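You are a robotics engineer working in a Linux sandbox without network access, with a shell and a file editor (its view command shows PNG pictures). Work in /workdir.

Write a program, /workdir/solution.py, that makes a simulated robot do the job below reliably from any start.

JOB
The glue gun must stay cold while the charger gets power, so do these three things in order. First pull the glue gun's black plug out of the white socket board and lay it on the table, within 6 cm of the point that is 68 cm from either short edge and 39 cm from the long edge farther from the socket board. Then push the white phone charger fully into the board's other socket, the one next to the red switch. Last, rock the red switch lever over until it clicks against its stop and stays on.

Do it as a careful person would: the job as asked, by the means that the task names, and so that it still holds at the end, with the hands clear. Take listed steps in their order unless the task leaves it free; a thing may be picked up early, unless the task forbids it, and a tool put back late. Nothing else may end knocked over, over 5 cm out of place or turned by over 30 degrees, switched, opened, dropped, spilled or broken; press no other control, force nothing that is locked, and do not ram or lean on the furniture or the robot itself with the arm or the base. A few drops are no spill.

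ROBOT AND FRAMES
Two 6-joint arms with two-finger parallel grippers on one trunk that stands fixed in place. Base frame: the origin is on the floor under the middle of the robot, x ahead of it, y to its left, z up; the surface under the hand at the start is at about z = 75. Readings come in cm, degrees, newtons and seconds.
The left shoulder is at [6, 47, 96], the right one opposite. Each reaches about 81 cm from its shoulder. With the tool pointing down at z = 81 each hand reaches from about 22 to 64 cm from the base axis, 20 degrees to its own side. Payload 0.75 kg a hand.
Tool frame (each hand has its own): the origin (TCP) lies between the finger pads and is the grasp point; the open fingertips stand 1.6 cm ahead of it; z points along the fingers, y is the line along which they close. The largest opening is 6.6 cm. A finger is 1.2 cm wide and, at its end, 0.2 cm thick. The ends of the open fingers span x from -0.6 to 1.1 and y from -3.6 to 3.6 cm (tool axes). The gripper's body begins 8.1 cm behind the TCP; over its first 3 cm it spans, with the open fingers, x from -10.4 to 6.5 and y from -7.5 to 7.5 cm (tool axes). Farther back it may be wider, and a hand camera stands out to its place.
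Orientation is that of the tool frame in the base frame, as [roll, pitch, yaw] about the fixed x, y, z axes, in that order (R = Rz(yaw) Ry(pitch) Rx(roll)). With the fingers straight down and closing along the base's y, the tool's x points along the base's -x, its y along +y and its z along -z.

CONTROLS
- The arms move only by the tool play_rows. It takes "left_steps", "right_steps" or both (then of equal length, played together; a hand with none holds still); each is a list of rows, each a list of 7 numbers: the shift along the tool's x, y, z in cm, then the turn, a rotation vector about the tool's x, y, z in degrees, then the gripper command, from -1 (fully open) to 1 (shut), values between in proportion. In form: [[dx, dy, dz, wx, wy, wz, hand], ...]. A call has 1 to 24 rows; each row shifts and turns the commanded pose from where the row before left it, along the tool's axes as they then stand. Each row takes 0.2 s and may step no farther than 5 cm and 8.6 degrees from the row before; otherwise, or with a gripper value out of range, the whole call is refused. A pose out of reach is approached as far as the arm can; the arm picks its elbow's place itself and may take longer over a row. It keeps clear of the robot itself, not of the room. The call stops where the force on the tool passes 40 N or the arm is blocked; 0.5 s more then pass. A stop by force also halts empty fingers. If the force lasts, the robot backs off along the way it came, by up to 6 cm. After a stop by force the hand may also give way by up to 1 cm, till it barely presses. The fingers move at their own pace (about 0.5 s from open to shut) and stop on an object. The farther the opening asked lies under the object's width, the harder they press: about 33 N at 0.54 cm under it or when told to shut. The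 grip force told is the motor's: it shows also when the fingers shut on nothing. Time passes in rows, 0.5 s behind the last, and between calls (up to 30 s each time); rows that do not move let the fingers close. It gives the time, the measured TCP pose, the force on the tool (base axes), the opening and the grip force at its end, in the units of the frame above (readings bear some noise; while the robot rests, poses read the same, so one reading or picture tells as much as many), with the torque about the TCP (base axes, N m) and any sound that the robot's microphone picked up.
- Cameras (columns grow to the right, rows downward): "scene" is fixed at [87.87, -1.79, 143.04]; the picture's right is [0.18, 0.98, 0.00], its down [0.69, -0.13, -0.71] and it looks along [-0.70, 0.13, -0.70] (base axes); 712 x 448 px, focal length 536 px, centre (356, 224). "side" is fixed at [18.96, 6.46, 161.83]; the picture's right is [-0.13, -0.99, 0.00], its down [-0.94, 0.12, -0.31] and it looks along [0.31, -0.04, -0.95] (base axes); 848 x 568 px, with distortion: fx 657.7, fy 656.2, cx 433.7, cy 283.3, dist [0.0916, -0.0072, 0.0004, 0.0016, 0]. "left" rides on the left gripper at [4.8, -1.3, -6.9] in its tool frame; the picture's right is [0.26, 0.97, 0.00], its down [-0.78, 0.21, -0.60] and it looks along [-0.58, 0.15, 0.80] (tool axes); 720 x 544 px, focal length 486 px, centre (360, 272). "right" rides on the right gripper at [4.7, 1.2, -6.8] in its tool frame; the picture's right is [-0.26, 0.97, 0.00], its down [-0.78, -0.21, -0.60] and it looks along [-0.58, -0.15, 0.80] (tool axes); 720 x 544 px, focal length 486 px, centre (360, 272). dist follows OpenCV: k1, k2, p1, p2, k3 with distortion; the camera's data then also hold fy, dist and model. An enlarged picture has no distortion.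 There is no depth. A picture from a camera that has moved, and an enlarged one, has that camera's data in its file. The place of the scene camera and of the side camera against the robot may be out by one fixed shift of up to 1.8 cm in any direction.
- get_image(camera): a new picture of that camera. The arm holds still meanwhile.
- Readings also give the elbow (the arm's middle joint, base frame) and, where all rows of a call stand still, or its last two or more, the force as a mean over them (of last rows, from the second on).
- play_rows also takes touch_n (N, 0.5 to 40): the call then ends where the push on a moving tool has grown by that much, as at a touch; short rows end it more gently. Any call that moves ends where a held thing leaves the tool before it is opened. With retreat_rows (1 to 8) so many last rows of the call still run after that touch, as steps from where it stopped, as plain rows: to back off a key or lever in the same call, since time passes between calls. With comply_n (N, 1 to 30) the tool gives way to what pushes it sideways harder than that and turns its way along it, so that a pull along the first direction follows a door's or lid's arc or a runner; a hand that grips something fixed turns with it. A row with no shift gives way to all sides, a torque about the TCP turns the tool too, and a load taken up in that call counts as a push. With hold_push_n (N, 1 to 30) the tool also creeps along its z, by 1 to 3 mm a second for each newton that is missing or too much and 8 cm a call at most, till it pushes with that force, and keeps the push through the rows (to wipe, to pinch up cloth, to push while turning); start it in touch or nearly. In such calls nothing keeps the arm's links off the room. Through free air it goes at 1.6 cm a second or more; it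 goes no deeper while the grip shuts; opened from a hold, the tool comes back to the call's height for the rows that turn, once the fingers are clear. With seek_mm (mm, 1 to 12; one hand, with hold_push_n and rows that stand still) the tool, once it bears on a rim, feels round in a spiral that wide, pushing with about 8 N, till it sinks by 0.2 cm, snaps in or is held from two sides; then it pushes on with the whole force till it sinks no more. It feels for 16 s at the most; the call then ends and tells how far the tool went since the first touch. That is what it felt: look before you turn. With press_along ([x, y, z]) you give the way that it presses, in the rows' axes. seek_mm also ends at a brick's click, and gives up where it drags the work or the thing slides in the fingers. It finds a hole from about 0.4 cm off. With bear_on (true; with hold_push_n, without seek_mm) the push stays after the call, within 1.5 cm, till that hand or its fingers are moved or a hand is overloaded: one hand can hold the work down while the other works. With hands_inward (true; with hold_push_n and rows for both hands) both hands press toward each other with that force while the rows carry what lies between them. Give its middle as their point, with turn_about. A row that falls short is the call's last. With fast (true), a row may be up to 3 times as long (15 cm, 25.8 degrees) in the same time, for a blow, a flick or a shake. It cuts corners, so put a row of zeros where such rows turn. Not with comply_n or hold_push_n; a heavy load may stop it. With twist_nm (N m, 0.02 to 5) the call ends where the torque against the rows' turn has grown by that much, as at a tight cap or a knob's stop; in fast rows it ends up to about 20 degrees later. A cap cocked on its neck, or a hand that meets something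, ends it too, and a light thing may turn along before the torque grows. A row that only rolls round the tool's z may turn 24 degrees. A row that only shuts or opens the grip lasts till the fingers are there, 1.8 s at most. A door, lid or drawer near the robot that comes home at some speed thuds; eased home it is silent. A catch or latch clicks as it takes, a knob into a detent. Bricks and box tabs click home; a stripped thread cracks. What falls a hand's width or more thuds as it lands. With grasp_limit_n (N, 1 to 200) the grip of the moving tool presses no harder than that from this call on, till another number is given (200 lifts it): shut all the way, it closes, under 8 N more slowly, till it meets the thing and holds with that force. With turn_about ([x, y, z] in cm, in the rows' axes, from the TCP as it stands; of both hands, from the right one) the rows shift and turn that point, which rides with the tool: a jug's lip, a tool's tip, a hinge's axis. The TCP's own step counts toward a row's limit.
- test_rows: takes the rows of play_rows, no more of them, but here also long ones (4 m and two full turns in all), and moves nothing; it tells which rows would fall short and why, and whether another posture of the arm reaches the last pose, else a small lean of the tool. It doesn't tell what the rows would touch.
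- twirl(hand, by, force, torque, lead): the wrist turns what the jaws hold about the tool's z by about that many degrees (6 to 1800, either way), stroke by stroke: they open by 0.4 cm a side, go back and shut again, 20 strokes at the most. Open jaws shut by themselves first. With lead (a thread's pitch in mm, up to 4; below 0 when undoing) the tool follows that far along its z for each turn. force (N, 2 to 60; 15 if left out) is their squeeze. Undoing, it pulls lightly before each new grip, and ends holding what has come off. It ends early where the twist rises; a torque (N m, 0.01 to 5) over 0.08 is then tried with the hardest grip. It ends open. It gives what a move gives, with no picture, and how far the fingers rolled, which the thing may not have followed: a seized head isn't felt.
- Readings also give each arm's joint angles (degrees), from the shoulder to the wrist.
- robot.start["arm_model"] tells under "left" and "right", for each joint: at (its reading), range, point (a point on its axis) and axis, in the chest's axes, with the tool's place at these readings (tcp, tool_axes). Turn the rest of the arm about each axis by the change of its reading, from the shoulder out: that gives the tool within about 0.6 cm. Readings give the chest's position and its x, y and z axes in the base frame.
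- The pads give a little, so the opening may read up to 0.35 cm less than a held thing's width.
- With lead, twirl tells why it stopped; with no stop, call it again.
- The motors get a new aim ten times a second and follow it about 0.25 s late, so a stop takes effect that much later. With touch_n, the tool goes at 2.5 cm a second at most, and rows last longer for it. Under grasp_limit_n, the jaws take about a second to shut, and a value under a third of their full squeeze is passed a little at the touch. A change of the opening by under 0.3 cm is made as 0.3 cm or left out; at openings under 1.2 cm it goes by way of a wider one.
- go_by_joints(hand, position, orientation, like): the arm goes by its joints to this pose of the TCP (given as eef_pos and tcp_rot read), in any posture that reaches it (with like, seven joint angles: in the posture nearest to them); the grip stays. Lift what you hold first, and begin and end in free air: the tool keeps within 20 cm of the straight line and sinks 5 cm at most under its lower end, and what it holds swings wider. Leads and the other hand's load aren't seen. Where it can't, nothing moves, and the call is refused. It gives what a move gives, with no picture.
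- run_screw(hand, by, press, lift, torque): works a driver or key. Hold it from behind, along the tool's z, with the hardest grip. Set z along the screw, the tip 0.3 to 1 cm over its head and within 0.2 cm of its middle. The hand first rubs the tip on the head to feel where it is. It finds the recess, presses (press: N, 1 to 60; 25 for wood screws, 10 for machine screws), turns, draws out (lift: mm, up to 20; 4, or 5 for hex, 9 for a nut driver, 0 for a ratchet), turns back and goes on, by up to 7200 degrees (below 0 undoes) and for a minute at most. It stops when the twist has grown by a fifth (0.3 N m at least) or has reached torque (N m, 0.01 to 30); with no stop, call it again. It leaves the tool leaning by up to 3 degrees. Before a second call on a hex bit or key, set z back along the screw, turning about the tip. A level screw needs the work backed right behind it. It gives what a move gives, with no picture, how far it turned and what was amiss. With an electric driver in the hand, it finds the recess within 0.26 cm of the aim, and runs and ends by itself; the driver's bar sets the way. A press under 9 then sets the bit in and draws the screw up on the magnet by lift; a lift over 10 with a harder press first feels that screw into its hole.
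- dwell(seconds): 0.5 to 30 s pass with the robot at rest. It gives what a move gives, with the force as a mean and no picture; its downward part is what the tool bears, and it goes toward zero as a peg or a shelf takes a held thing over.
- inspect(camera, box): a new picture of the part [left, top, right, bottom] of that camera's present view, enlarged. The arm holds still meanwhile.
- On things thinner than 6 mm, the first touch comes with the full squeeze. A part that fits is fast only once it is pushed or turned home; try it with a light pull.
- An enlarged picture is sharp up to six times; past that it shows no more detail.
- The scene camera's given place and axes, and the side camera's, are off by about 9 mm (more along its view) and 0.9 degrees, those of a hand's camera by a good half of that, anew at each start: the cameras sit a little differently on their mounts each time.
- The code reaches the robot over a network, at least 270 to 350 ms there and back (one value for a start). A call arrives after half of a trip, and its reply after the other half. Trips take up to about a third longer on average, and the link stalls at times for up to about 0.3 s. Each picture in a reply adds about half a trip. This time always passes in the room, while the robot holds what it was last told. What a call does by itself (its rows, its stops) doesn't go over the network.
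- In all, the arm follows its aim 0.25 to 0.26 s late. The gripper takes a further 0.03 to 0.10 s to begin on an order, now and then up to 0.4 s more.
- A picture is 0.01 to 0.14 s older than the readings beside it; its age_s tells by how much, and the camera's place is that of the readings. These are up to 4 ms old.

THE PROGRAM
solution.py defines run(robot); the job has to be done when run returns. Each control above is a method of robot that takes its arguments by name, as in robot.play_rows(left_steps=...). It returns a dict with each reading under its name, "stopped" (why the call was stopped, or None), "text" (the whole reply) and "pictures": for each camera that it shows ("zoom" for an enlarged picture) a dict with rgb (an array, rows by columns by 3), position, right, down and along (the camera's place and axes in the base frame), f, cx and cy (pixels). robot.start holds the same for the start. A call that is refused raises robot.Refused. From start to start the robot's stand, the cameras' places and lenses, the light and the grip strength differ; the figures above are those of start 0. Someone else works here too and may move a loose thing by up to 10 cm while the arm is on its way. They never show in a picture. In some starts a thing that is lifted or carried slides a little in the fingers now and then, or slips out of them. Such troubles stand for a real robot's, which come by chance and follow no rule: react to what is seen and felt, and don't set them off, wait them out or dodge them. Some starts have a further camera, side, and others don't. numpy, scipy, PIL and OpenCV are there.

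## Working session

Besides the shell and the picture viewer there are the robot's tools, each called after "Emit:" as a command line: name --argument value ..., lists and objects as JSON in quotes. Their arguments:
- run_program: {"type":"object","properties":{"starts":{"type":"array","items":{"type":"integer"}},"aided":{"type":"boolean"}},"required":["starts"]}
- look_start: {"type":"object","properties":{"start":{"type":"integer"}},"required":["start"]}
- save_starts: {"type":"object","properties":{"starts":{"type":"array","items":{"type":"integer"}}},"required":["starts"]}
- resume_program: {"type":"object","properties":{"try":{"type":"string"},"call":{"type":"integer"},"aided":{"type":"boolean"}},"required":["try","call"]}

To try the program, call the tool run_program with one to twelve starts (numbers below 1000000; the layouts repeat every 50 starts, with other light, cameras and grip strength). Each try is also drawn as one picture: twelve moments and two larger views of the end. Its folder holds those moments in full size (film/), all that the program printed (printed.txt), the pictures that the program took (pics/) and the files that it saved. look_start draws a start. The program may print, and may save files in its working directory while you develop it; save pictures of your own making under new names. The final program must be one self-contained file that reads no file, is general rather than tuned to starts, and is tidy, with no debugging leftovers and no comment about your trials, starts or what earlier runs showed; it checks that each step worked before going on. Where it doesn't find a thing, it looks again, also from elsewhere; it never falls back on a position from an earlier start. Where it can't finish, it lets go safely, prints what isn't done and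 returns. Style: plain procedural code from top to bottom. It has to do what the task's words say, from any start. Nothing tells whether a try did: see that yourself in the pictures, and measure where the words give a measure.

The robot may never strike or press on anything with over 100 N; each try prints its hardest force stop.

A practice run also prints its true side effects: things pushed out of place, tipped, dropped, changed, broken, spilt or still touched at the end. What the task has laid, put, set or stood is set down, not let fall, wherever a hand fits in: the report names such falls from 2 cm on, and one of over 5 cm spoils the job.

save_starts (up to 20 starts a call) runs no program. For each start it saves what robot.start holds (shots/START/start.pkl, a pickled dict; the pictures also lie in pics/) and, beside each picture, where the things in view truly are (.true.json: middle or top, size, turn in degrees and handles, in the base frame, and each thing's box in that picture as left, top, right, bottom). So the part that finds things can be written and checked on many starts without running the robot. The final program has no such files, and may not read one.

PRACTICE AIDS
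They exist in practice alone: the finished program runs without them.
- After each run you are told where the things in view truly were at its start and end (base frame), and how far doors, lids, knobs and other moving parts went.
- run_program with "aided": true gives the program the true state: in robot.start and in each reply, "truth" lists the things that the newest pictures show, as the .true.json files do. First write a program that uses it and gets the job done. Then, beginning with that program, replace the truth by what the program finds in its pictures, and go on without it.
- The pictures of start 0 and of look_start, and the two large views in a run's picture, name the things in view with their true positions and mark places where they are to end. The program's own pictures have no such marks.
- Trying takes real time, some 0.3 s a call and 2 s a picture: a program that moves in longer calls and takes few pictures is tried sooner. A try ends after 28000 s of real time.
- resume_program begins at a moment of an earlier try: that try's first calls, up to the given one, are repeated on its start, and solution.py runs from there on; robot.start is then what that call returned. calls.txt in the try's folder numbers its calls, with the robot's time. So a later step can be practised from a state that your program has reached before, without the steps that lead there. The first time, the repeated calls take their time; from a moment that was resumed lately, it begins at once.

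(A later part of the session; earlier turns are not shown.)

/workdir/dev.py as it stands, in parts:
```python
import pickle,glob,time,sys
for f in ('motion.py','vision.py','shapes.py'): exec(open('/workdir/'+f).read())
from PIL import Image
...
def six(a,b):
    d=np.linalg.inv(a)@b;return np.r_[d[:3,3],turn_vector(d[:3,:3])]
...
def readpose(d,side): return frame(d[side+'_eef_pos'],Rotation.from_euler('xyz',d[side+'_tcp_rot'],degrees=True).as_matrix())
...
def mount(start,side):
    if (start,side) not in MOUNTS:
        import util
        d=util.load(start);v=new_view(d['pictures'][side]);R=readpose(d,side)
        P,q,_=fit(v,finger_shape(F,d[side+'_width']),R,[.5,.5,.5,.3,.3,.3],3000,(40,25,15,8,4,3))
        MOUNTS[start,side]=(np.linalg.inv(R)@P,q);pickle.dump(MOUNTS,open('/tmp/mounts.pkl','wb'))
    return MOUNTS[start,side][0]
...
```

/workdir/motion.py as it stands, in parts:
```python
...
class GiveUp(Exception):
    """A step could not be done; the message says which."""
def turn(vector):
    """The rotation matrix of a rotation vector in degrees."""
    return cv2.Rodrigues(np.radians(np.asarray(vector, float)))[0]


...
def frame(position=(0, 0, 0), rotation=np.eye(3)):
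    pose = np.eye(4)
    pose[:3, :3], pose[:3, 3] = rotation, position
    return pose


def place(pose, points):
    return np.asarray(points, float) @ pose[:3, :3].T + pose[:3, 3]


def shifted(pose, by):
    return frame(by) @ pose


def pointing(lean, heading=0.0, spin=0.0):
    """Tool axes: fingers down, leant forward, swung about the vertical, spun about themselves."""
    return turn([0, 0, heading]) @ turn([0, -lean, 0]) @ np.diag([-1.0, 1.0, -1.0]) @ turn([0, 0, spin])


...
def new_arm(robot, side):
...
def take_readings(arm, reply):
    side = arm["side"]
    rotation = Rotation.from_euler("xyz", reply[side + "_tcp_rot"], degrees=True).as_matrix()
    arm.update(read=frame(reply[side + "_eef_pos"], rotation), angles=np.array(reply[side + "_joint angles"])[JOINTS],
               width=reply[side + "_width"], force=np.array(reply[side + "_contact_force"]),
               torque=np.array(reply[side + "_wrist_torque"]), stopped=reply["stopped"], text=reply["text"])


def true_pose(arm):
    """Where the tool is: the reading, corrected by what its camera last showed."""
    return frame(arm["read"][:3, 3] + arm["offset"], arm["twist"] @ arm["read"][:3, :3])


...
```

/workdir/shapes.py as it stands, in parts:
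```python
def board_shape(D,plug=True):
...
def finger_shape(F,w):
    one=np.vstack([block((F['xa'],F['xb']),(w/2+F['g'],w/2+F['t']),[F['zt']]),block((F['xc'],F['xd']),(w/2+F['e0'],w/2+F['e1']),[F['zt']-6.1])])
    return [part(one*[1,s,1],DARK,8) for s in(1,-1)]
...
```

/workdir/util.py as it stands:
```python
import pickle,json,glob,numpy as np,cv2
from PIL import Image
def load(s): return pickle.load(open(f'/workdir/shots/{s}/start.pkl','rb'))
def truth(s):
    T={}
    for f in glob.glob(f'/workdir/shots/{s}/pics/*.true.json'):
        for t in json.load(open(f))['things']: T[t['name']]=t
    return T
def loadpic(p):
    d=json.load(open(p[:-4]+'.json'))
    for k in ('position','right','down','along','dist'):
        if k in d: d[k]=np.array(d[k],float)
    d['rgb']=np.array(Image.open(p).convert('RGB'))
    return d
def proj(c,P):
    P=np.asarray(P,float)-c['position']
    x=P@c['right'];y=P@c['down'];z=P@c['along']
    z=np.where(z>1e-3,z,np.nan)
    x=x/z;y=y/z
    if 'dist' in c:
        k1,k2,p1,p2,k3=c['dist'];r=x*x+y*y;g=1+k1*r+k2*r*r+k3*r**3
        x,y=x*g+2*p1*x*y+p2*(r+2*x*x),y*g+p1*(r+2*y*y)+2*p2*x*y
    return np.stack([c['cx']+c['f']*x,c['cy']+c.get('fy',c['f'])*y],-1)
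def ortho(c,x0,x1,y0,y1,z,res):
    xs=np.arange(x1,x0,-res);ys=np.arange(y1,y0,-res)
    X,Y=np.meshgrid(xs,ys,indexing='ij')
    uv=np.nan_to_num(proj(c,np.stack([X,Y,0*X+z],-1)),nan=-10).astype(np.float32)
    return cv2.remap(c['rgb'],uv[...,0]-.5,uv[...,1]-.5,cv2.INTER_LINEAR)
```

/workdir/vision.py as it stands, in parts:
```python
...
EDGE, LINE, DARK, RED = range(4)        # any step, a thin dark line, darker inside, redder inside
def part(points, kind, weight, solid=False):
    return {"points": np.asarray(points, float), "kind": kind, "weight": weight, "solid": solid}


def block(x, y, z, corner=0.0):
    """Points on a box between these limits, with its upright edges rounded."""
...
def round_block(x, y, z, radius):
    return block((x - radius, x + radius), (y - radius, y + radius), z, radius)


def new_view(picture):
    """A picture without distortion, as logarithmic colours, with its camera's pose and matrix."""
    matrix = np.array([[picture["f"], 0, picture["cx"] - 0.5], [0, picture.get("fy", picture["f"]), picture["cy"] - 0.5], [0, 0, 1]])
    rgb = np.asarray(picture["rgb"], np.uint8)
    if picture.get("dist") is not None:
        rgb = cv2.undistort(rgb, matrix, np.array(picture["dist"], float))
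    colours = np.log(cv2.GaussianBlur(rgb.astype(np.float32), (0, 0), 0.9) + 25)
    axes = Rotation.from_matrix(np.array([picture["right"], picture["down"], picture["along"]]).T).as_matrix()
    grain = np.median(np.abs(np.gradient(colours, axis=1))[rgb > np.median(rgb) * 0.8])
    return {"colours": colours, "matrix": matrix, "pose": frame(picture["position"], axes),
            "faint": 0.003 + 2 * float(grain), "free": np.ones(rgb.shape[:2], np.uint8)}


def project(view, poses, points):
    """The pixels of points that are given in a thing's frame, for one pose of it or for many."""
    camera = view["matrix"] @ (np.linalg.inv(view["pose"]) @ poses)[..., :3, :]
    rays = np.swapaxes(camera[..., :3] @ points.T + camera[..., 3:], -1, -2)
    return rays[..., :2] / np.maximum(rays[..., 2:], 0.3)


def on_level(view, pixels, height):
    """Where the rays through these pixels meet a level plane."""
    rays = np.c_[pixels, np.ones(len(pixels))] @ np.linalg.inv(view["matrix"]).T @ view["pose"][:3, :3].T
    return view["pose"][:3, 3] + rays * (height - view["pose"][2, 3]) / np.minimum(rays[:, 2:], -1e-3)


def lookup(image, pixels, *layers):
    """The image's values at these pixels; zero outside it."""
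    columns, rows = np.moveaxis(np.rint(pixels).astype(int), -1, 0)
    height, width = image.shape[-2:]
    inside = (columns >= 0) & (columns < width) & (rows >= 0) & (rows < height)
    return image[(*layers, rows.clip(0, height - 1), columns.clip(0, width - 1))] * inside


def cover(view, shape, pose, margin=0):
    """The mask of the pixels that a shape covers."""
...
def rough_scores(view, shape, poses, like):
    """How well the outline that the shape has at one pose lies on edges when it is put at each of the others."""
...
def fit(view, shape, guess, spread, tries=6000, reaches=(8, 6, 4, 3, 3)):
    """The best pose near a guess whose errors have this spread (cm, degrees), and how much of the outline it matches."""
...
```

View /tmp/a.png

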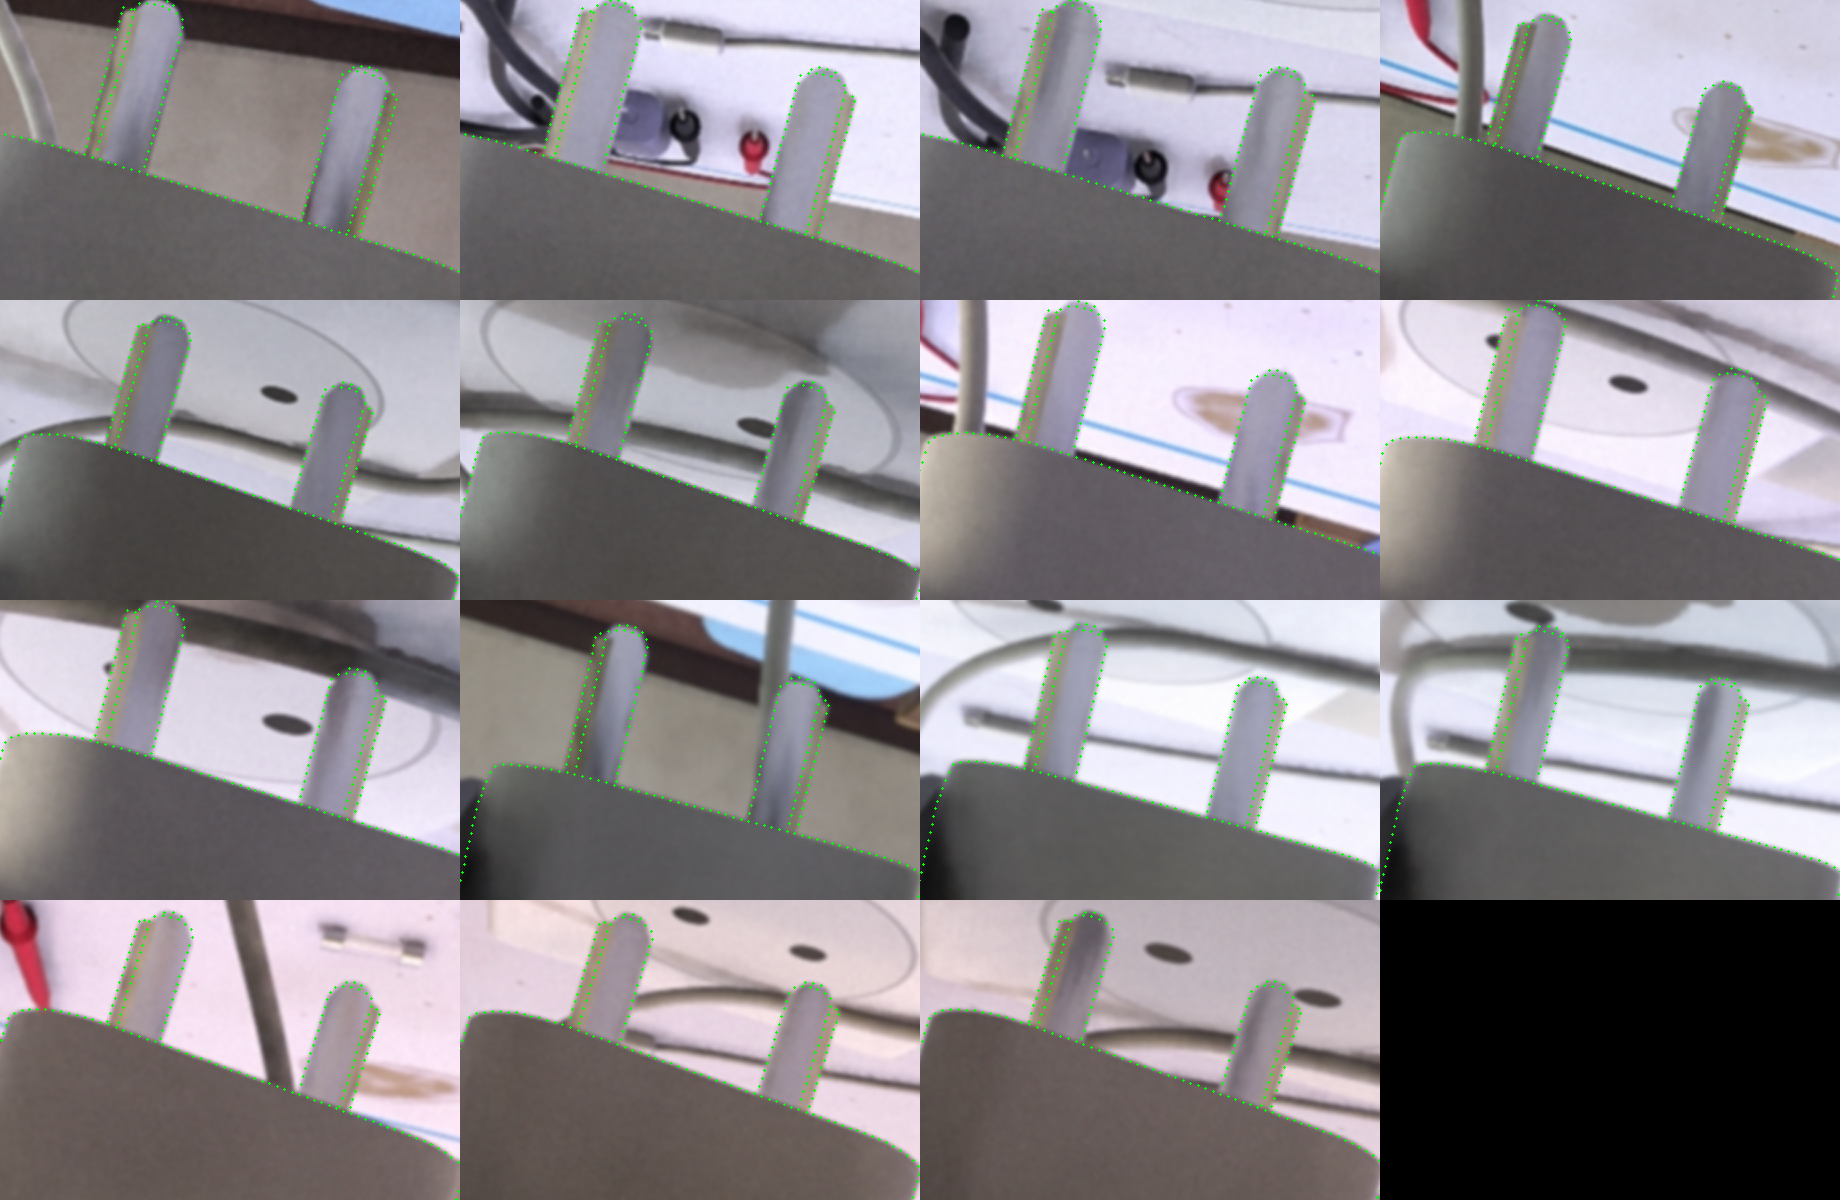

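```bash
cd /workdir && sed -i "s/^C=dict.*/C=dict(l1=1.80,r=.213,rt=.13,b=.305,bx=.05,l2=1.76,x=2.11,y=2.005,h=3.98,bv=.17,c=.78)/" shapes.py && cat > finding.py <<'E'

def find_board(view):
    """The board's pose in a picture that shows its red switch, or None: each red patch is tried at every heading."""
    red = (view["colours"][..., 0] - view["colours"][..., 1] > 0.45) & (view["free"] > 0)
    _, _, stats, middles = cv2.connectedComponentsWithStats(red.astype(np.uint8))
    spots = on_level(view, middles[stats[:, 4] > 15], TABLE_HEIGHT + PLATE_HEIGHT + SWITCH[2])
    poses = np.array([frame(spot, turn([0, 0, heading])) @ frame(-SWITCH) for spot in spots for heading in range(0, 360, 3)])
    if not len(poses):
        return None
    guess = poses[np.argmax(rough_scores(view, BOARD + PLUGGED, poses, poses[0]))]
    pose, match, _ = fit(view, BOARD + PLUGGED, guess, [0.5, 0.5, 1, 2, 2, 2], 1500)
    return (pose, match)


def table_edge(view, board, heading):
    """How far the table reaches from the free socket in this direction of the board's frame, and how many cm of edge show."""
    best = (None, 0)
    out, along = np.meshgrid(np.arange(8, 95, 0.25), np.arange(-70, 70, 1.0))
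    blue = view["colours"][..., 2]
    white = np.median(blue[blue > np.percentile(blue, 60)])
    for slant in np.arange(-3, 3.1, 0.5):
        points = np.c_[out.ravel(), along.ravel(), np.full(out.size, -PLATE_HEIGHT)]
        pixels = project(view, board @ frame(rotation=turn([0, 0, heading + slant])), points)
        shade, shown = (lookup(image, pixels).reshape(out.shape) for image in (blue, view["free"]))
        drop = (shade[:, :-4] > white - 0.45) & (shade[:, :-4] - shade[:, 4:] > 0.3) & (shown[:, :-4] & shown[:, 4:] > 0)
        lengths = np.convolve(drop.sum(axis=0), [0.25, 0.5, 0.25], "same")
        if lengths.max() > best[1]:
            best = (out[0, 2 + np.argmax(lengths)], lengths.max())
    return best
E
cat >> shapes.py <<'E'
TABLE_HEIGHT=75;PLATE_HEIGHT=3.1;SWITCH=np.array([0,10.8,-.3])
_b=board_shape(D);BOARD=_b[:-1];PLUGGED=_b[-1:]
E
sed -i "s/'shapes.py'):/'shapes.py','finding.py'):/" dev.py && cat > t5.py <<'E'
exec(open('dev.py').read())
import util
R={}
for s in range(int(sys.argv[1]),40,2):
    d=util.load(s);B=frame([46.5,util.truth(s)['socket']['centre'][1],78.1]);line=f'{s:2d}'
    for cam in('scene','side','left','right'):
        v=new_view(d['pictures'][cam])
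        if cam in('left','right'):
            v['free']=1-cover(v,finger_shape(F,6.59),readpose(d,cam)@mount(s,cam),5)
            P,q,_=fit(v,BOARD+PLUGGED,B,[2,2,1.5,3,3,3])
        else: P,q=find_board(v)
        R[s,cam]=(six(B,P),q,[table_edge(v,P,h) for h in(0,90,180,270)])
pickle.dump(R,open(f'/tmp/R{sys.argv[1]}.pkl','wb'))
E
export OMP_NUM_THREADS=1; (python3 t5.py 0 & python3 t5.py 1; wait); python3 - <<'E'
import pickle,numpy as np
np.set_printoptions(precision=2,suppress=True,linewidth=170)
R={**pickle.load(open('/tmp/R0.pkl','rb')),**pickle.load(open('/tmp/R1.pkl','rb'))}
for cam in('scene','side','left','right'):
    e=np.array([R[s,cam][0] for s in range(40)]);q=np.array([R[s,cam][1] for s in range(40)])
    print(cam,'mean',e.mean(0),'sd',e.std(0),'max',abs(e).max(0),'q',np.sort(q)[[0,1,2,20,-1]])
    for h in range(4):
        print('  ',h*90,' '.join(f'{R[s,cam][2][h][0]:.1f}/{R[s,cam][2][h][1]:.0f}' for s in range(40) if R[s,cam][2][h][1]>15))
E
```

```text
scene mean [-0.1  -0.03  0.4   0.16 -0.25  0.07] sd [1.14 1.06 0.79 0.68 0.51 0.66] max [2.75 2.9  2.25 1.52 1.43 1.87] q [0.74 0.76 0.77 0.85 0.89]
   0 11.0/18 9.8/18 10.2/18 13.0/18 19.2/18 19.8/19 51.5/34 10.0/19 13.0/18 13.5/18 12.2/19 13.5/18 11.0/18
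   90 57.8/32 57.2/40 57.5/44 57.2/22 57.2/46 57.0/25 57.0/31 57.0/46 57.2/44 56.8/25 57.8/38 57.5/48 57.2/25 57.5/19 56.8/40 57.8/24 57.0/40 57.5/38 57.0/44 58.2/19 56.5/41 57.0/38
   180 30.0/36 29.8/30 30.0/33 29.8/26 29.8/28 31.2/18 30.0/46 30.2/20 29.8/34 30.2/26 30.8/24 30.0/41 29.8/36 30.0/28 29.5/23 30.0/44 29.8/52 29.8/34 30.0/33 30.0/31 30.0/34 30.0/36 30.8/25 30.0/46 30.0/17 30.0/35 30.2/38 29.8/15 30.0/32 30.5/20
   270 77.2/28 76.5/36 77.0/31 77.5/20 11.0/16 79.0/33 76.5/40 79.0/33 11.2/18 77.8/25 77.0/33 9.8/16 76.8/31 76.8/36 77.0/36 76.2/30
side mean [-0.19 -0.08  0.48 -0.16  0.25 -0.07] sd [0.73 0.76 0.54 0.45 0.35 0.32] max [2.16 1.78 1.61 1.11 1.   0.72] q [0.6  0.65 0.66 0.86 0.91]
   0 50.2/45 41.0/31 16.8/17 50.2/58 50.5/26 29.2/31 50.2/51 50.8/53 26.8/60 49.8/24 10.5/19 50.5/35 50.8/25 50.8/35 50.2/60 11.8/19 50.8/64 50.8/34 11.5/18 50.0/34 38.8/20 50.5/42 50.5/56 50.8/27 11.8/18 10.8/18 13.2/24 50.2/45 50.2/23 50.5/42 13.2/22 50.2/63 50.5/40 50.5/40
   90 52.5/24 49.8/35 57.8/56 52.8/16 57.8/24 58.0/56 58.2/52 57.5/33 57.8/59 26.5/18 57.5/64 26.0/18 25.8/17 57.8/60 58.0/43 27.0/19 58.0/22 57.8/63 54.5/44 57.0/18 58.0/42 58.0/49 57.5/58 58.0/36 58.2/49 27.0/16 57.8/47 57.8/24 24.2/18
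   180 28.8/66 29.2/38 29.5/43 28.2/54 29.0/40 29.8/51 29.0/52 29.0/33 29.5/25 29.5/30 29.0/16 29.2/52 29.5/58 29.0/25 29.2/59 28.0/70 29.0/43 29.5/32 29.5/44 29.0/34 29.2/34 29.0/36 29.2/17 29.2/32 29.0/51 28.2/58 28.8/47 29.5/30 29.5/31 29.8/30 29.2/49 29.5/36 29.0/42 29.5/40 15.0/21 28.5/84 29.0/27 29.2/34
   270 10.5/20 22.2/27 10.5/18 10.5/20 13.2/22 9.8/16 11.0/27 10.8/20 10.2/20 9.8/16 10.8/16 10.2/19 11.0/22 10.5/26 10.8/20 9.5/20 32.5/21 13.8/16 9.2/19 11.0/21 10.2/20 10.5/18 9.2/17 9.5/16 16.2/18 10.5/21 15.8/16 10.8/20 10.5/17 77.2/30 10.5/20 9.2/15 10.8/20 10.0/15 9.2/19 36.2/19 10.8/20 10.8/20
left mean [-0.07  0.06 -0.25  0.    0.69 -0.11] sd [1.14 1.44 0.89 2.3  1.91 2.28] max [2.82 3.78 2.29 5.52 4.93 5.81] q [0.67 0.75 0.76 0.86 0.9 ]
   0 51.2/31 50.5/36 51.0/38 50.8/40 51.2/26 50.0/34 50.8/42 50.8/24 50.5/32 51.2/30 50.5/40 51.0/36 50.5/36 50.8/30 50.0/32 50.2/38 49.8/40 50.8/39 51.0/31 50.8/38 50.8/40 51.0/28 50.8/36 51.0/41 51.0/39 51.2/31 50.5/29 51.2/31 50.2/29 50.2/35 51.5/40 50.8/30 50.2/39 50.8/37 50.2/40 51.2/18 51.2/40 51.5/37 51.5/39
   90 58.0/26 57.8/30 57.2/18 35.0/16 39.5/18 57.5/17 57.2/16 57.8/15 59.0/20
   180 
   270 
right mean [ 0.15 -0.03 -0.05 -0.47  0.38  0.08] sd [1.18 1.13 0.73 1.77 2.15 2.46] max [2.95 2.68 1.95 5.34 4.82 5.8 ] q [0.79 0.79 0.79 0.85 0.89]
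   0 51.5/35 51.0/50 51.2/15 51.2/20 51.0/56 51.5/30 50.8/41 50.5/51 51.5/46 51.2/23 51.2/18 51.0/20 51.2/44 50.8/48 51.0/34 50.5/53 51.2/50 50.5/55 51.0/49 51.0/48 51.0/21 50.8/47 51.8/51 51.2/51 51.2/22 51.2/21 51.2/48 51.0/38 51.2/22 51.2/53 51.5/19 50.5/49 50.2/41 51.5/19 51.5/24 51.2/21
   90 
   180 
   270 10.2/16 11.0/20 10.8/18 14.2/18 10.5/16 10.5/17 10.5/20 11.0/19 10.5/20 14.0/19 10.5/16 14.2/19 10.8/16 10.8/18 10.8/19 10.5/19 10.5/20 10.5/18 10.2/19 10.5/17 16.0/20 10.5/19 10.8/16 10.5/20 11.0/20 10.8/18 10.5/20 10.5/18 10.5/18 10.8/20 10.5/20 10.8/20 10.8/18 10.8/17 14.2/20 10.2/19 15.8/20
```

```bash
cd /workdir && python3 - <<'E'
s=open('vision.py').read()
s=s.replace("""    if picture.get("dist") is not None:
        rgb = cv2.undistort(rgb, matrix, np.array(picture["dist"], float))
""","""    free = np.ones(rgb.shape[:2], np.uint8)
    if picture.get("dist") is not None:
        rgb, free = (cv2.undistort(image, matrix, np.array(picture["dist"], float)) for image in (rgb, free))
        free = cv2.erode(free, np.ones((7, 7), np.uint8))
""").replace('''    return {"colours": colours, "matrix": matrix, "pose": frame(picture["position"], axes),
            "faint": 0.003 + 2 * float(grain), "free": np.ones(rgb.shape[:2], np.uint8)}''','''    return {"colours": colours, "matrix": matrix, "pose": frame(picture["position"], axes),
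            "faint": 0.003 + 2 * float(grain), "free": free}''')
open('vision.py','w').write(s)
E
cat > things.py <<'E'

# ---------------------------------------------------------------- the things (cm)
# The board's frame lies on the free socket's face: y points to the switch, z up. The frame of the plug or
# the charger lies between the roots of its pins, so that it matches its socket's frame once it is home.

TABLE_HEIGHT = 75.0
FACE_HEIGHT = 3.1                                        # of the sockets' faces over the table
BOARD_HALF_WIDTH = 4.8
PIN_LENGTH = 1.9
GUN_SOCKET = frame([0, -10, 0])
ROCKER_PIVOT = np.array([0, 10.8, -0.6])
PLUG_MIDDLE, CHARGER_MIDDLE = np.array([0, 0, 1.0]), np.array([0, 0, 2.0])


def moved(shape, pose):
    return [dict(piece, points=place(pose, piece["points"])) for piece in shape]


def rocker(angle):
    body = part(block((-1.2, 1.2), (-0.74, 0.74), [-0.32, 0.43], 0.15), RED, 4, solid=True)
    return moved([body], frame(ROCKER_PIVOT, turn([0, angle, 0])))


def fingers(opening):
    finger = np.vstack([block((-0.3, 0.69), (0, 0.17), [1.6]), block((-2.42, 1.96), (0.57, 2.7), [-4.5])])
    return [part((finger + [0, opening / 2, 0]) * [1, side, 1], DARK, 8) for side in (1, -1)]


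def pin(y):
    tip = np.vstack([round_block(0, y, [-1.8], 0.213), round_block(0, y, [-PIN_LENGTH], 0.13)])
    return [part(tip, EDGE, 2), part(block((-0.05, 0.05), sorted((y, 1.32 * y)), [0, -1.76]), EDGE, 3),
            part(round_block(0, y, [0, -1.8], 0.213), EDGE, 3, solid=True)]


FACE = [part(block((-4.175, 4.175), (-4.175, 4.175), [-0.15], 0.3), EDGE, 3, solid=True), part(round_block(0, 0, [0], 2.495), LINE, 4)]
HOLES = [part(round_block(0, y, [0], 0.25), DARK, 1.5) for y in (-0.95, 0.95)]
BASE = [part(block((-BOARD_HALF_WIDTH, BOARD_HALF_WIDTH), (-16, 14), [-1], 0.3), EDGE, 4)] + FACE + moved(FACE, GUN_SOCKET)
PLUG = [part(block((-2.19, 2.07), (-2.03, 2.03), [0, 2], 0.8), DARK, 4, solid=True)]
CHARGER = pin(-0.95) + pin(0.95) + [part(np.vstack([block((-2.11, 2.11), (-2, 2), [0, 3.81], 0.78),
                                                    block((-1.94, 1.94), (-1.83, 1.83), [3.98], 0.61)]), EDGE, 10, solid=True)]
BOARD_AT_FIRST = BASE + HOLES + rocker(-12) + moved(PLUG, GUN_SOCKET)
BOARD_EMPTY = BASE + HOLES + moved(HOLES, GUN_SOCKET) + rocker(-12)
BOARD_CHARGING = BASE + moved(HOLES, GUN_SOCKET) + rocker(-12) + CHARGER[-1:]
E
cat > finding.py <<'E'

# ---------------------------------------------------------------- looking

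ROUGH, FINE = [2, 2, 1.5, 3, 3, 3], [0.4, 0.4, 0.4, 1.2, 1.2, 1.2]      # doubt after a long move, and after a short one


def calibrate_camera(arm):
    """Learn from the open fingers in the picture how the hand's camera truly sits on the tool."""
    picture = arm["robot"].start["pictures"][arm["side"]]
    for _ in range(3):
        tool, match, _ = fit(new_view(picture), fingers(arm["width"]), arm["read"], [0.5, 0.5, 0.5, 0.3, 0.3, 0.3], 3000, (40, 25, 15, 8, 4, 3))
        if match > 0.55:
            arm["mount"] = np.linalg.inv(arm["read"]) @ tool
            return
        move(arm, shifted(true_pose(arm), [-3, 0, -3]))
        picture = arm["robot"].get_image(camera=arm["side"])["pictures"][arm["side"]]
    raise GiveUp(f"the {arm['side']} camera does not show its fingers")


def look(arm, picture=None):
    """A view from the hand's camera, placed by the tool's true pose, with the fingers masked."""
    if picture is None:
        reply = arm["robot"].get_image(camera=arm["side"])
        take_readings(arm, reply)
        picture = reply["pictures"][arm["side"]]
    view = new_view(picture)
    view["pose"] = true_pose(arm) @ np.linalg.inv(arm["read"] @ arm["mount"]) @ view["pose"]
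    view["free"] &= 1 - cover(view, fingers(arm["width"]), true_pose(arm), 5)
    dev_look(arm, picture, view)  #DEV
    return view


def take_bearings(arm, view, board, shape, doubt):
    """Correct the tool's and the view's pose by where the board shows; False if it does not show clearly."""
    seen, match, _ = fit(view, shape, board, doubt)
    dev_fit('board', view, shape, board, seen, match)  #DEV
    if match < 0.45:
        return False
    correction = board @ np.linalg.inv(seen)
    tool, view["pose"] = correction @ true_pose(arm), correction @ view["pose"]
    arm["twist"], arm["offset"] = tool[:3, :3] @ arm["read"][:3, :3].T, tool[:3, 3] - arm["read"][:3, 3]
    return True


def view_from(arm, pose, board, shape, via=()):
    """Go to a viewpoint and take bearings there, or else from a little aside; gives the view."""
    for aside in ([0, 0, 0], [-2, -3, 3], [-2, 3, 3], [-4, 0, 6]):
        move(arm, shifted(pose, aside), via=via)
        view, via = look(arm), ()
        if take_bearings(arm, view, board, shape, ROUGH):
            return view
    raise GiveUp(f"the {arm['side']} hand cannot make out the socket board")


def board_in(view):
    """The board's pose in this view, or None: each red patch is tried as its switch, at every heading."""
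    red = (view["colours"][..., 0] - view["colours"][..., 1] > 0.45) & (view["free"] > 0)
    _, _, sizes, middles = cv2.connectedComponentsWithStats(red.astype(np.uint8))
    spots = on_level(view, middles[sizes[:, 4] > 15], TABLE_HEIGHT + FACE_HEIGHT + ROCKER_PIVOT[2])
    poses = np.array([frame(spot, turn([0, 0, heading])) @ frame(-ROCKER_PIVOT) for spot in spots for heading in range(0, 360, 3)])
    if not len(poses):
        return None
    guess = poses[np.argmax(rough_scores(view, BOARD_AT_FIRST, poses, poses[0]))]
    pose, match, parts = fit(view, BOARD_AT_FIRST, guess, [0.5, 0.5, 1, 2, 2, 2], 1500)
    return pose if match > 0.55 and parts[-2] > 0.3 else None


def heading_of(direction):
    return np.degrees(np.arctan2(direction[1], direction[0]))


def find_board(robot, left, right):
    """The board's pose, set level on the table. All later moves are made relative to it."""
    views = [new_view(robot.start["pictures"][camera]) for camera in ("scene", "side") if camera in robot.start["pictures"]]
    for arm, y in ((None, 0), (left, 22), (right, -8), (left, 8), (right, -24)):
        if arm:
            move(arm, frame([34, y, 108], pointing(0)))
            views = [look(arm)]
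            move(arm, frame([30, 30 if arm is left else -30, 108], pointing(0)))
            views.append(new_view(robot.get_image(camera="scene")["pictures"]["scene"]))
        for view in views:
            pose = board_in(view)
            if pose is not None:
                spot = on_level(view, project(view, pose, np.zeros((1, 3))), TABLE_HEIGHT + FACE_HEIGHT)[0]
                return frame(spot, turn([0, 0, heading_of(pose[:3, 0])]))
    raise GiveUp("the socket board was not found")


def table_edge(view, board, heading):
    """How far the table reaches from the free socket in this direction of the board's frame, and how many cm of that edge show."""
    out, along = np.meshgrid(np.arange(8, 100, 0.25), np.arange(-70, 70, 1.0))
    points = np.c_[out.ravel(), along.ravel(), np.full(out.size, -FACE_HEIGHT)]
    blue = view["colours"][..., 2]
    white, best = np.percentile(blue, 80), (0, 0)
    for slant in np.arange(-3, 3.1, 0.5):
        pixels = project(view, board @ frame(rotation=turn([0, 0, heading + slant])), points)
        shade, shown = (lookup(image, pixels).reshape(out.shape) for image in (blue, view["free"]))
        inside, outside, beyond = shade[:, :-16], shade[:, 4:-12], shade[:, 16:]
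        drops = (inside > white - 0.45) & (inside - np.maximum(outside, beyond) > 0.3) & (shown[:, :-16] & shown[:, 16:] > 0)
        lengths = np.convolve(drops.sum(axis=0), np.ones(3) / 3, "same")
        best = max(best, (lengths.max(), out[0, 2 + np.argmax(lengths)]))
    return best[::-1]


def find_spot(robot, left, board):
    """The plug's place on the table, in the board's frame: 39 cm from the far edge and 68 cm from the short ones."""
    xs, ys = [], []
    views = [look(left, robot.start["pictures"]["left"])] if np.allclose(left["read"][:3, 3], robot.start["left_eef_pos"]) else []
    views += [new_view(robot.start["pictures"][camera]) for camera in ("scene", "side") if camera in robot.start["pictures"]]
    for viewpoint in (None, ([-14, 10, 32], 15), ([-12, 16, 28], 30), ([-16, 4, 34], 0)):
        if viewpoint:
            move(left, board @ frame(viewpoint[0], pointing(0, viewpoint[1])))
            views = [look(left)]
        for view in views:
            seen, match, _ = fit(view, BOARD_AT_FIRST, board, ROUGH)
            for heading, found, sign, inset in ((0, xs, 1, 39), (90, ys, 1, 68), (-90, ys, -1, 68)):
                reach, length = table_edge(view, seen, heading)
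                if match > 0.55 and length > 14 and reach > inset / 2:
                    found += [sign * (reach - inset)] * int(length)
        if xs and ys:
            return np.array([np.median(xs), np.median(ys), -FACE_HEIGHT])
    raise GiveUp("the table's edges were not found")
E
cat > dev.py.new <<'E'
E
rm dev.py.new; sed -i "s/for f in ('motion.py','vision.py','shapes.py','finding.py'):/for f in ('motion.py','vision.py','shapes.py','things.py','finding.py'):/" dev.py && cat > t5.py <<'E'
exec(open('dev.py').read())
import util
def dev_look(*a): pass
class Rb: pass
def move(*a,**k): raise GiveUp('would move')
for s in range(int(sys.argv[1]),40,2):
    rb=Rb();rb.start=util.load(s);y=util.truth(s)['socket']['centre'][1]
    L=new_arm(rb,'left');L['mount']=mount(s,'left');t=time.time()
    B=find_board(rb,L,None);out=[]
    for k in(0,1):
        try: out.append(find_spot(rb,L,B)[:2])
        except GiveUp as e: out.append(str(e))
        rb.start['pictures'].pop('side',0)
    print(s,six(frame([46.5,y,78.1]),B)[[0,1,5]],*out,round(time.time()-t))
E
export OMP_NUM_THREADS=1; (python3 t5.py 0 & python3 t5.py 1; wait) | sort -n
```

```text
0 [-1.84 -1.26  0.73] [ 12.25 -10.  ] [ 12.25 -10.  ] 5
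1 [0.52 1.52 0.41] [11.5  -9.25] [11.5  -9.25] 6
2 [1.02 0.3  1.03] [ 12.   -10.25] [12.   -8.25] 5
3 [0.59 0.1  0.12] [11.25 -8.75] [11.75 -8.75] 5
4 [0.71 0.1  0.02] [ 12.25 -10.5 ] [ 12.25 -10.5 ] 5
5 [ 2.19  0.42 -0.27] [ 11.25 -10.  ] [ 11.25 -10.5 ] 5
6 [-1.41  1.2  -0.45] [ 11.75 -10.75] [ 11.75 -10.75] 5
7 [-1.27 -0.02 -0.08] [ 11.   -10.75] would move 5
8 [ 0.93 -0.61  0.11] [11.75 -9.75] [11.75 -9.75] 6
9 [-0.36  1.24 -0.91] [ 12.5  -10.25] [ 12.5  -10.75] 6
10 [-1.32  0.52  0.35] would move would move 7
11 [-0.85 -0.94  0.63] would move would move 6
12 [-0.17 -2.39  0.4 ] [11.5 -9. ] [11.5 -9. ] 6
13 [ 0.19 -1.89  0.39] [ 12.   -10.25] would move 6
14 [-0.06  0.41 -1.07] [ 11.  -10.5] [ 11.  -10.5] 6
15 [ 0.11 -0.21 -0.44] [ 11.25 -10.75] [ 11.25 -10.75] 6
16 [-2.45 -0.45 -0.52] [10.75 -8.25] [10.75 -8.25] 6
17 [-1.33 -0.02  0.02] [ 12. -11.] [ 12. -11.] 6
18 [-1.46  0.56 -1.91] [ 12.   -10.75] [ 12.   -10.75] 6
19 [ 0.06 -1.08  1.31] [ 11.75 -10.25] [ 11.75 -10.25] 6
20 [ 0.61 -1.45  0.18] [ 11.75 -10.75] [ 11.75 -10.75] 6
21 [-2.   -0.05 -0.11] [11.75 -9.  ] [12. -9.] 6
22 [-1.34  1.39 -0.72] [ 12.  -10.5] [ 12.  -10.5] 5
23 [ 1.89 -1.04  0.14] [12. -8.] [12. -8.] 6
24 [-0.27  2.   -0.64] would move would move 6
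25 [ 1.29 -0.18 -0.3 ] would move would move 6
26 [-1.64 -0.83 -0.45] [ 12.25 -10.25] [ 12.25 -10.75] 6
27 [-0.45 -0.4   0.98] [11.5  -9.25] [12.25 -9.25] 6
28 [-0.88  0.4  -0.37] [ 11.75 -10.5 ] would move 6
29 [-1.5   2.95  0.5 ] [ 11.5 -11. ] [ 11.5 -11. ] 6
30 [0.33 0.03 0.88] [11.25 -8.75] [11.25 -8.75] 6
31 [-1.39 -0.12 -0.08] [ 12.25 -10.  ] would move 5
32 [ 0.32 -0.13  0.38] [ 11.25 -10.25] [ 12.   -10.25] 6
33 [-0.88 -0.51  0.72] [ 11.5 -10.5] [11.5 -8.5] 6
34 [ 1.36 -0.67  1.12] [ 12.   -10.75] [ 12.   -10.75] 6
35 [-1.77 -0.72  0.14] [11.5  -9.75] [11.5  -8.25] 6
36 [-2.32  0.33  0.46] would move would move 6
37 [-0.27  1.43  0.04] [ 11.5  -10.25] [ 12.25 -11.  ] 6
38 [ 0.61  1.31 -0.17] [ 12.75 -11.  ] [ 12.75 -11.  ] 6
39 [-0.25 -0.58  1.02] [12.75 -8.25] [12.75 -8.25] 6
```

```bash
cd /workdir && sed -n '/^def run/,$p' runs/010_start3/solution.py | head -48; echo ------; sed -n '/^def run/,$p' runs/011_start4/solution.py | head -40; grep -h "plug\|open\|after\|down" runs/010_start*/printed.txt runs/011*/printed.txt | head -60
```

```text
def run(robot):
    upd(robot.start);T0=dict(T);L=new_arm(robot,'left');R=new_arm(robot,'right')
    P=np.array(T['glue gun plug']['centre']);K=np.array(T['socket']['centre'])
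    V={-4:0,-14:1,-9:2}[round(P[1])];print('V',V)
    move(L,frame([38,28,104],pointing(10)))
    snap(L,'startL')
    A=pointing(35)
    move(R,frame(P+[-10,0,22],pointing(5)));snap(R,'survey')
    move(R,frame(P+[-9,2,7],A),.3);snap(R,'plug0')
    move(R,frame(P+[-4,0,4.5],A),.2);snap(R,'plug1')
    move(R,frame(P+[-.5,0,1.8],A),.15,1);snap(R,'plug2');say(R)
    set_grip(R,0);say(R,'grip');G=true_pose(R);snap(R,'plug3')
    for k,(F,ax) in enumerate([(F,ax) for F in (20,25,29) for ax in ([0,0,3],[3,0,0],[0,3,0])]):
        B=G.copy();B[2,3]=true_pose(R)[2,3]
        command(R,[pressing(R,frame(B[:3,3],turn(s*np.array(ax))@B[:3,:3]),F*UP) for s in (0,1,-1,0)],.8);say(R,(F,ax))
        if true_pose(R)[2,3]>G[2,3]+2.2: break
    else: return
    move(R,shifted(G,[0,0,4.5]),1)
    lean,head,off=[(45,0,[11,0]),(40,-20,[11,1]),(35,65,[11,-2])][V]
    D=frame(G[:3,3]+[*off,3],pointing(lean,head))
    move(R,D,.6,1.5);snap(R,'carry',n='glue gun plug')
    move(R,shifted(D,[0,0,-3]),.4,1);say(R);snap(R,'low',n='glue gun plug')
    D=shifted(D,[0,0,-4.2]);move(R,D,.5,.5);say(R);snap(R,'down',n='glue gun plug')
    command(R,[pressing(R,true_pose(R),-8*UP)],.5);say(R);snap(R,'down2',n='glue gun plug')
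    set_grip(R,5);set_grip(R,6.6);snap(R,'open',n='glue gun plug')
    move(R,shifted(D@frame([0,0,-6]),[0,0,4]),2);snap(R,'after',n='glue gun plug')
    move(R,frame([36,-25,98],pointing(10)),3)
    C=np.array(T['phone charger']['centre'])
    A=pointing(32,0,180)
    move(L,frame(C+[-9,0,16],A),.5,via=[frame(C+[-14,5,22],pointing(20,0,90))]);snap(L,'ch0',n='phone charger')
    C=np.array(T['phone charger']['centre'])
    move(L,frame(C+[-4,0,6.5],A),.3);snap(L,'ch1',n='phone charger')
    C=np.array(T['phone charger']['centre']);A=pointing(32,T['phone charger']['yaw']+90,180)
    move(L,frame(C+[-1,0,.5],A),.2,1);snap(L,'ch2',n='phone charger')
    set_grip(L,0);snap(L,'ch3',n='phone charger')
    move(L,frame(C+[-1,0,7],A),1,1.5);snap(L,'ch4',n='phone charger');say(L)
    H=[22,16,18][V];I=pointing(58)
    move(L,frame(C+[-2,-2,H],pointing(55,0,0)),2,via=[frame(C+[-1,0,H],pointing(45,0,170)),frame(C+[-1,0,H],pointing(50,0,90))]);snap(L,'spun',n='phone charger');snap(L,'spunS','scene')
    if V==1: move(L,frame(K+[12,-6,14],I),2);snap(L,'midS','scene')
    if V==2: move(L,frame(K+[-3,-10,16],I),2);snap(L,'midS','scene')
    if V==0: move(L,frame(K+[0,0,20],I),2);snap(L,'midS','scene')
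    move(L,frame(K+[-6,0,7],I),.4,via=[frame(K+[-3,0,11],I)]);snap(L,'in0',n='phone charger')
    move(L,frame(K+[-2.5,0,5.3],I),.2,1);snap(L,'in1',n='phone charger');snap(L,'endS','scene')
    if 'side' in robot.start['pictures']: snap(L,'endD','side')
    print({n:np.round(np.array(T[n]['centre'])-T0[n]['centre'],1).tolist() for n in T0 if np.linalg.norm(np.array(T[n]['centre'])-T0[n]['centre'])>.5})
------
def run(robot):
    upd(robot.start);L=new_arm(robot,'left');R=new_arm(robot,'right')
    P=np.array(T['glue gun plug']['centre']);K=np.array(T['socket']['centre'])
    move(L,frame([38,28,104],pointing(10)))
    A=pointing(35)
    move(R,frame(P+[-4,0,4.5],A),.2)
    move(R,frame(P+[-.5,0,1.8],A),.15,1)
    set_grip(R,0);G=true_pose(R)
    for k,(F,ax) in enumerate([(F,ax) for F in (20,25,29,29) for ax in ([0,0,3],[3,0,0],[0,3,0])]):
        B=G.copy();B[2,3]=true_pose(R)[2,3]
        command(R,[pressing(R,frame(B[:3,3],turn(s*np.array(ax))@B[:3,:3]),F*UP) for s in (0,1,-1,0)],.8)
        if true_pose(R)[2,3]>G[2,3]+2.2: break
    else: return
    move(R,shifted(G,[0,0,4.5]),1)
    def at(dx,dy,dz,yaw=0,pitch=0,roll=0): return frame(G[:3,3]+[dx,dy,dz],turn([0,0,yaw])@turn([roll,0,0])@pointing(35+pitch))
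    V=[[(12,-1,2,-35,0),(17,-1,0,-30,0),(12,0,0,-20,0),(12,0,-1.2,-20,0)],
       [(12,0,2,-20,0),(18,0,0,-10,0),(12,0,0,0,0),(12,0,-1.2,0,0)],
       [(12,0,2,-20,-10),(18,0,0,-10,-15),(12,0,0,0,-25),(12,0,-1.2,0,-25)],
       [(12,0,2,-20,0),(16,0,0,-10,0),(12,0,0,0,0,30),(12,0,-1.,0,0,30)],
       [(12,0,2,20,0),(18,-2,0,30,0),(12,0,0,30,0),(12,0,-1.2,30,0)]]
    for v in V:
        for w in v: move(R,at(*w),.8,1.5)
        command(R,[pressing(R,true_pose(R),-8*UP)],.5);snap(R,'down',n='glue gun plug')
        set_grip(R,4.7);set_grip(R,6.6);robot.dwell(seconds=2);D=true_pose(R)
        move(R,shifted(D@frame([0,0,-4]),[0,0,4]),2);snap(R,'D','side',n='glue gun plug');print({n:tr(n) for n in T if n in('small motor','round speaker shell','glue gun')})
        c,y,_=tr('glue gun plug');B=pointing(35,y-90);c=np.array(c)+[0,0,1.8]-.5*turn([0,0,y-90])[:,0]
        move(R,frame(c,B),.3,1,via=[frame(c+[-2,0,5],B)]);set_grip(R,0)
        if R['width']<3: return
        move(R,frame(c+[0,0,3],B),2)
   down [[57.6, -3.8, 77.3], 89.0, 3]
   down2 [[57.5, -3.8, 77.0], 89.0, 3]
   open [[53.8, -4.3, 77.0], 113.0, 11]
   after [[53.8, -4.3, 77.0], 113.0, 11]
{'glue gun plug': [7.3, -0.3, -1.2], 'phone charger': [-10.7, -12.3, 5.6], 'charging cable': [-0.4, -4.2, 2.4]}
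   down [[57.4, -12.9, 77.2], 70.0, 5]
   down2 [[57.2, -12.8, 77.0], 70.0, 5]
   open [[51.6, -11.2, 78.3], 87.0, 2]
   after [[51.6, -11.2, 78.3], 87.0, 2]
{'glue gun plug': [5.1, 2.8, 0.1], 'phone charger': [-11.3, -11.1, 4.1], 'charging cable': [-0.4, -2.6, 1.7]}
   down [[56.8, -10.4, 77.4], 155.0, 8]
   down2 [[56.7, -10.4, 77.0], 156.0, 8]
   open [[54.4, -11.6, 77.1], 128.0, 14]
   after [[54.0, -12.1, 77.1], 128.0, 10]
{'glue gun plug': [7.5, -3.1, -1.1], 'phone charger': [-11.6, -11.1, 4.2], 'charging cable': [-0.7, -6.0, 2.1]}
   down [[57.7, -14.4, 77.0], 71.0, 7]
   down [[58.7, -14.0, 77.2], 89.0, 13]
   down [[57.5, -14.3, 77.0], 94.0, 3]
   down [[57.4, -11.8, 77.2], 93.0, 24]
   down [[59.1, -13.4, 77.0], 124.0, 8]
```

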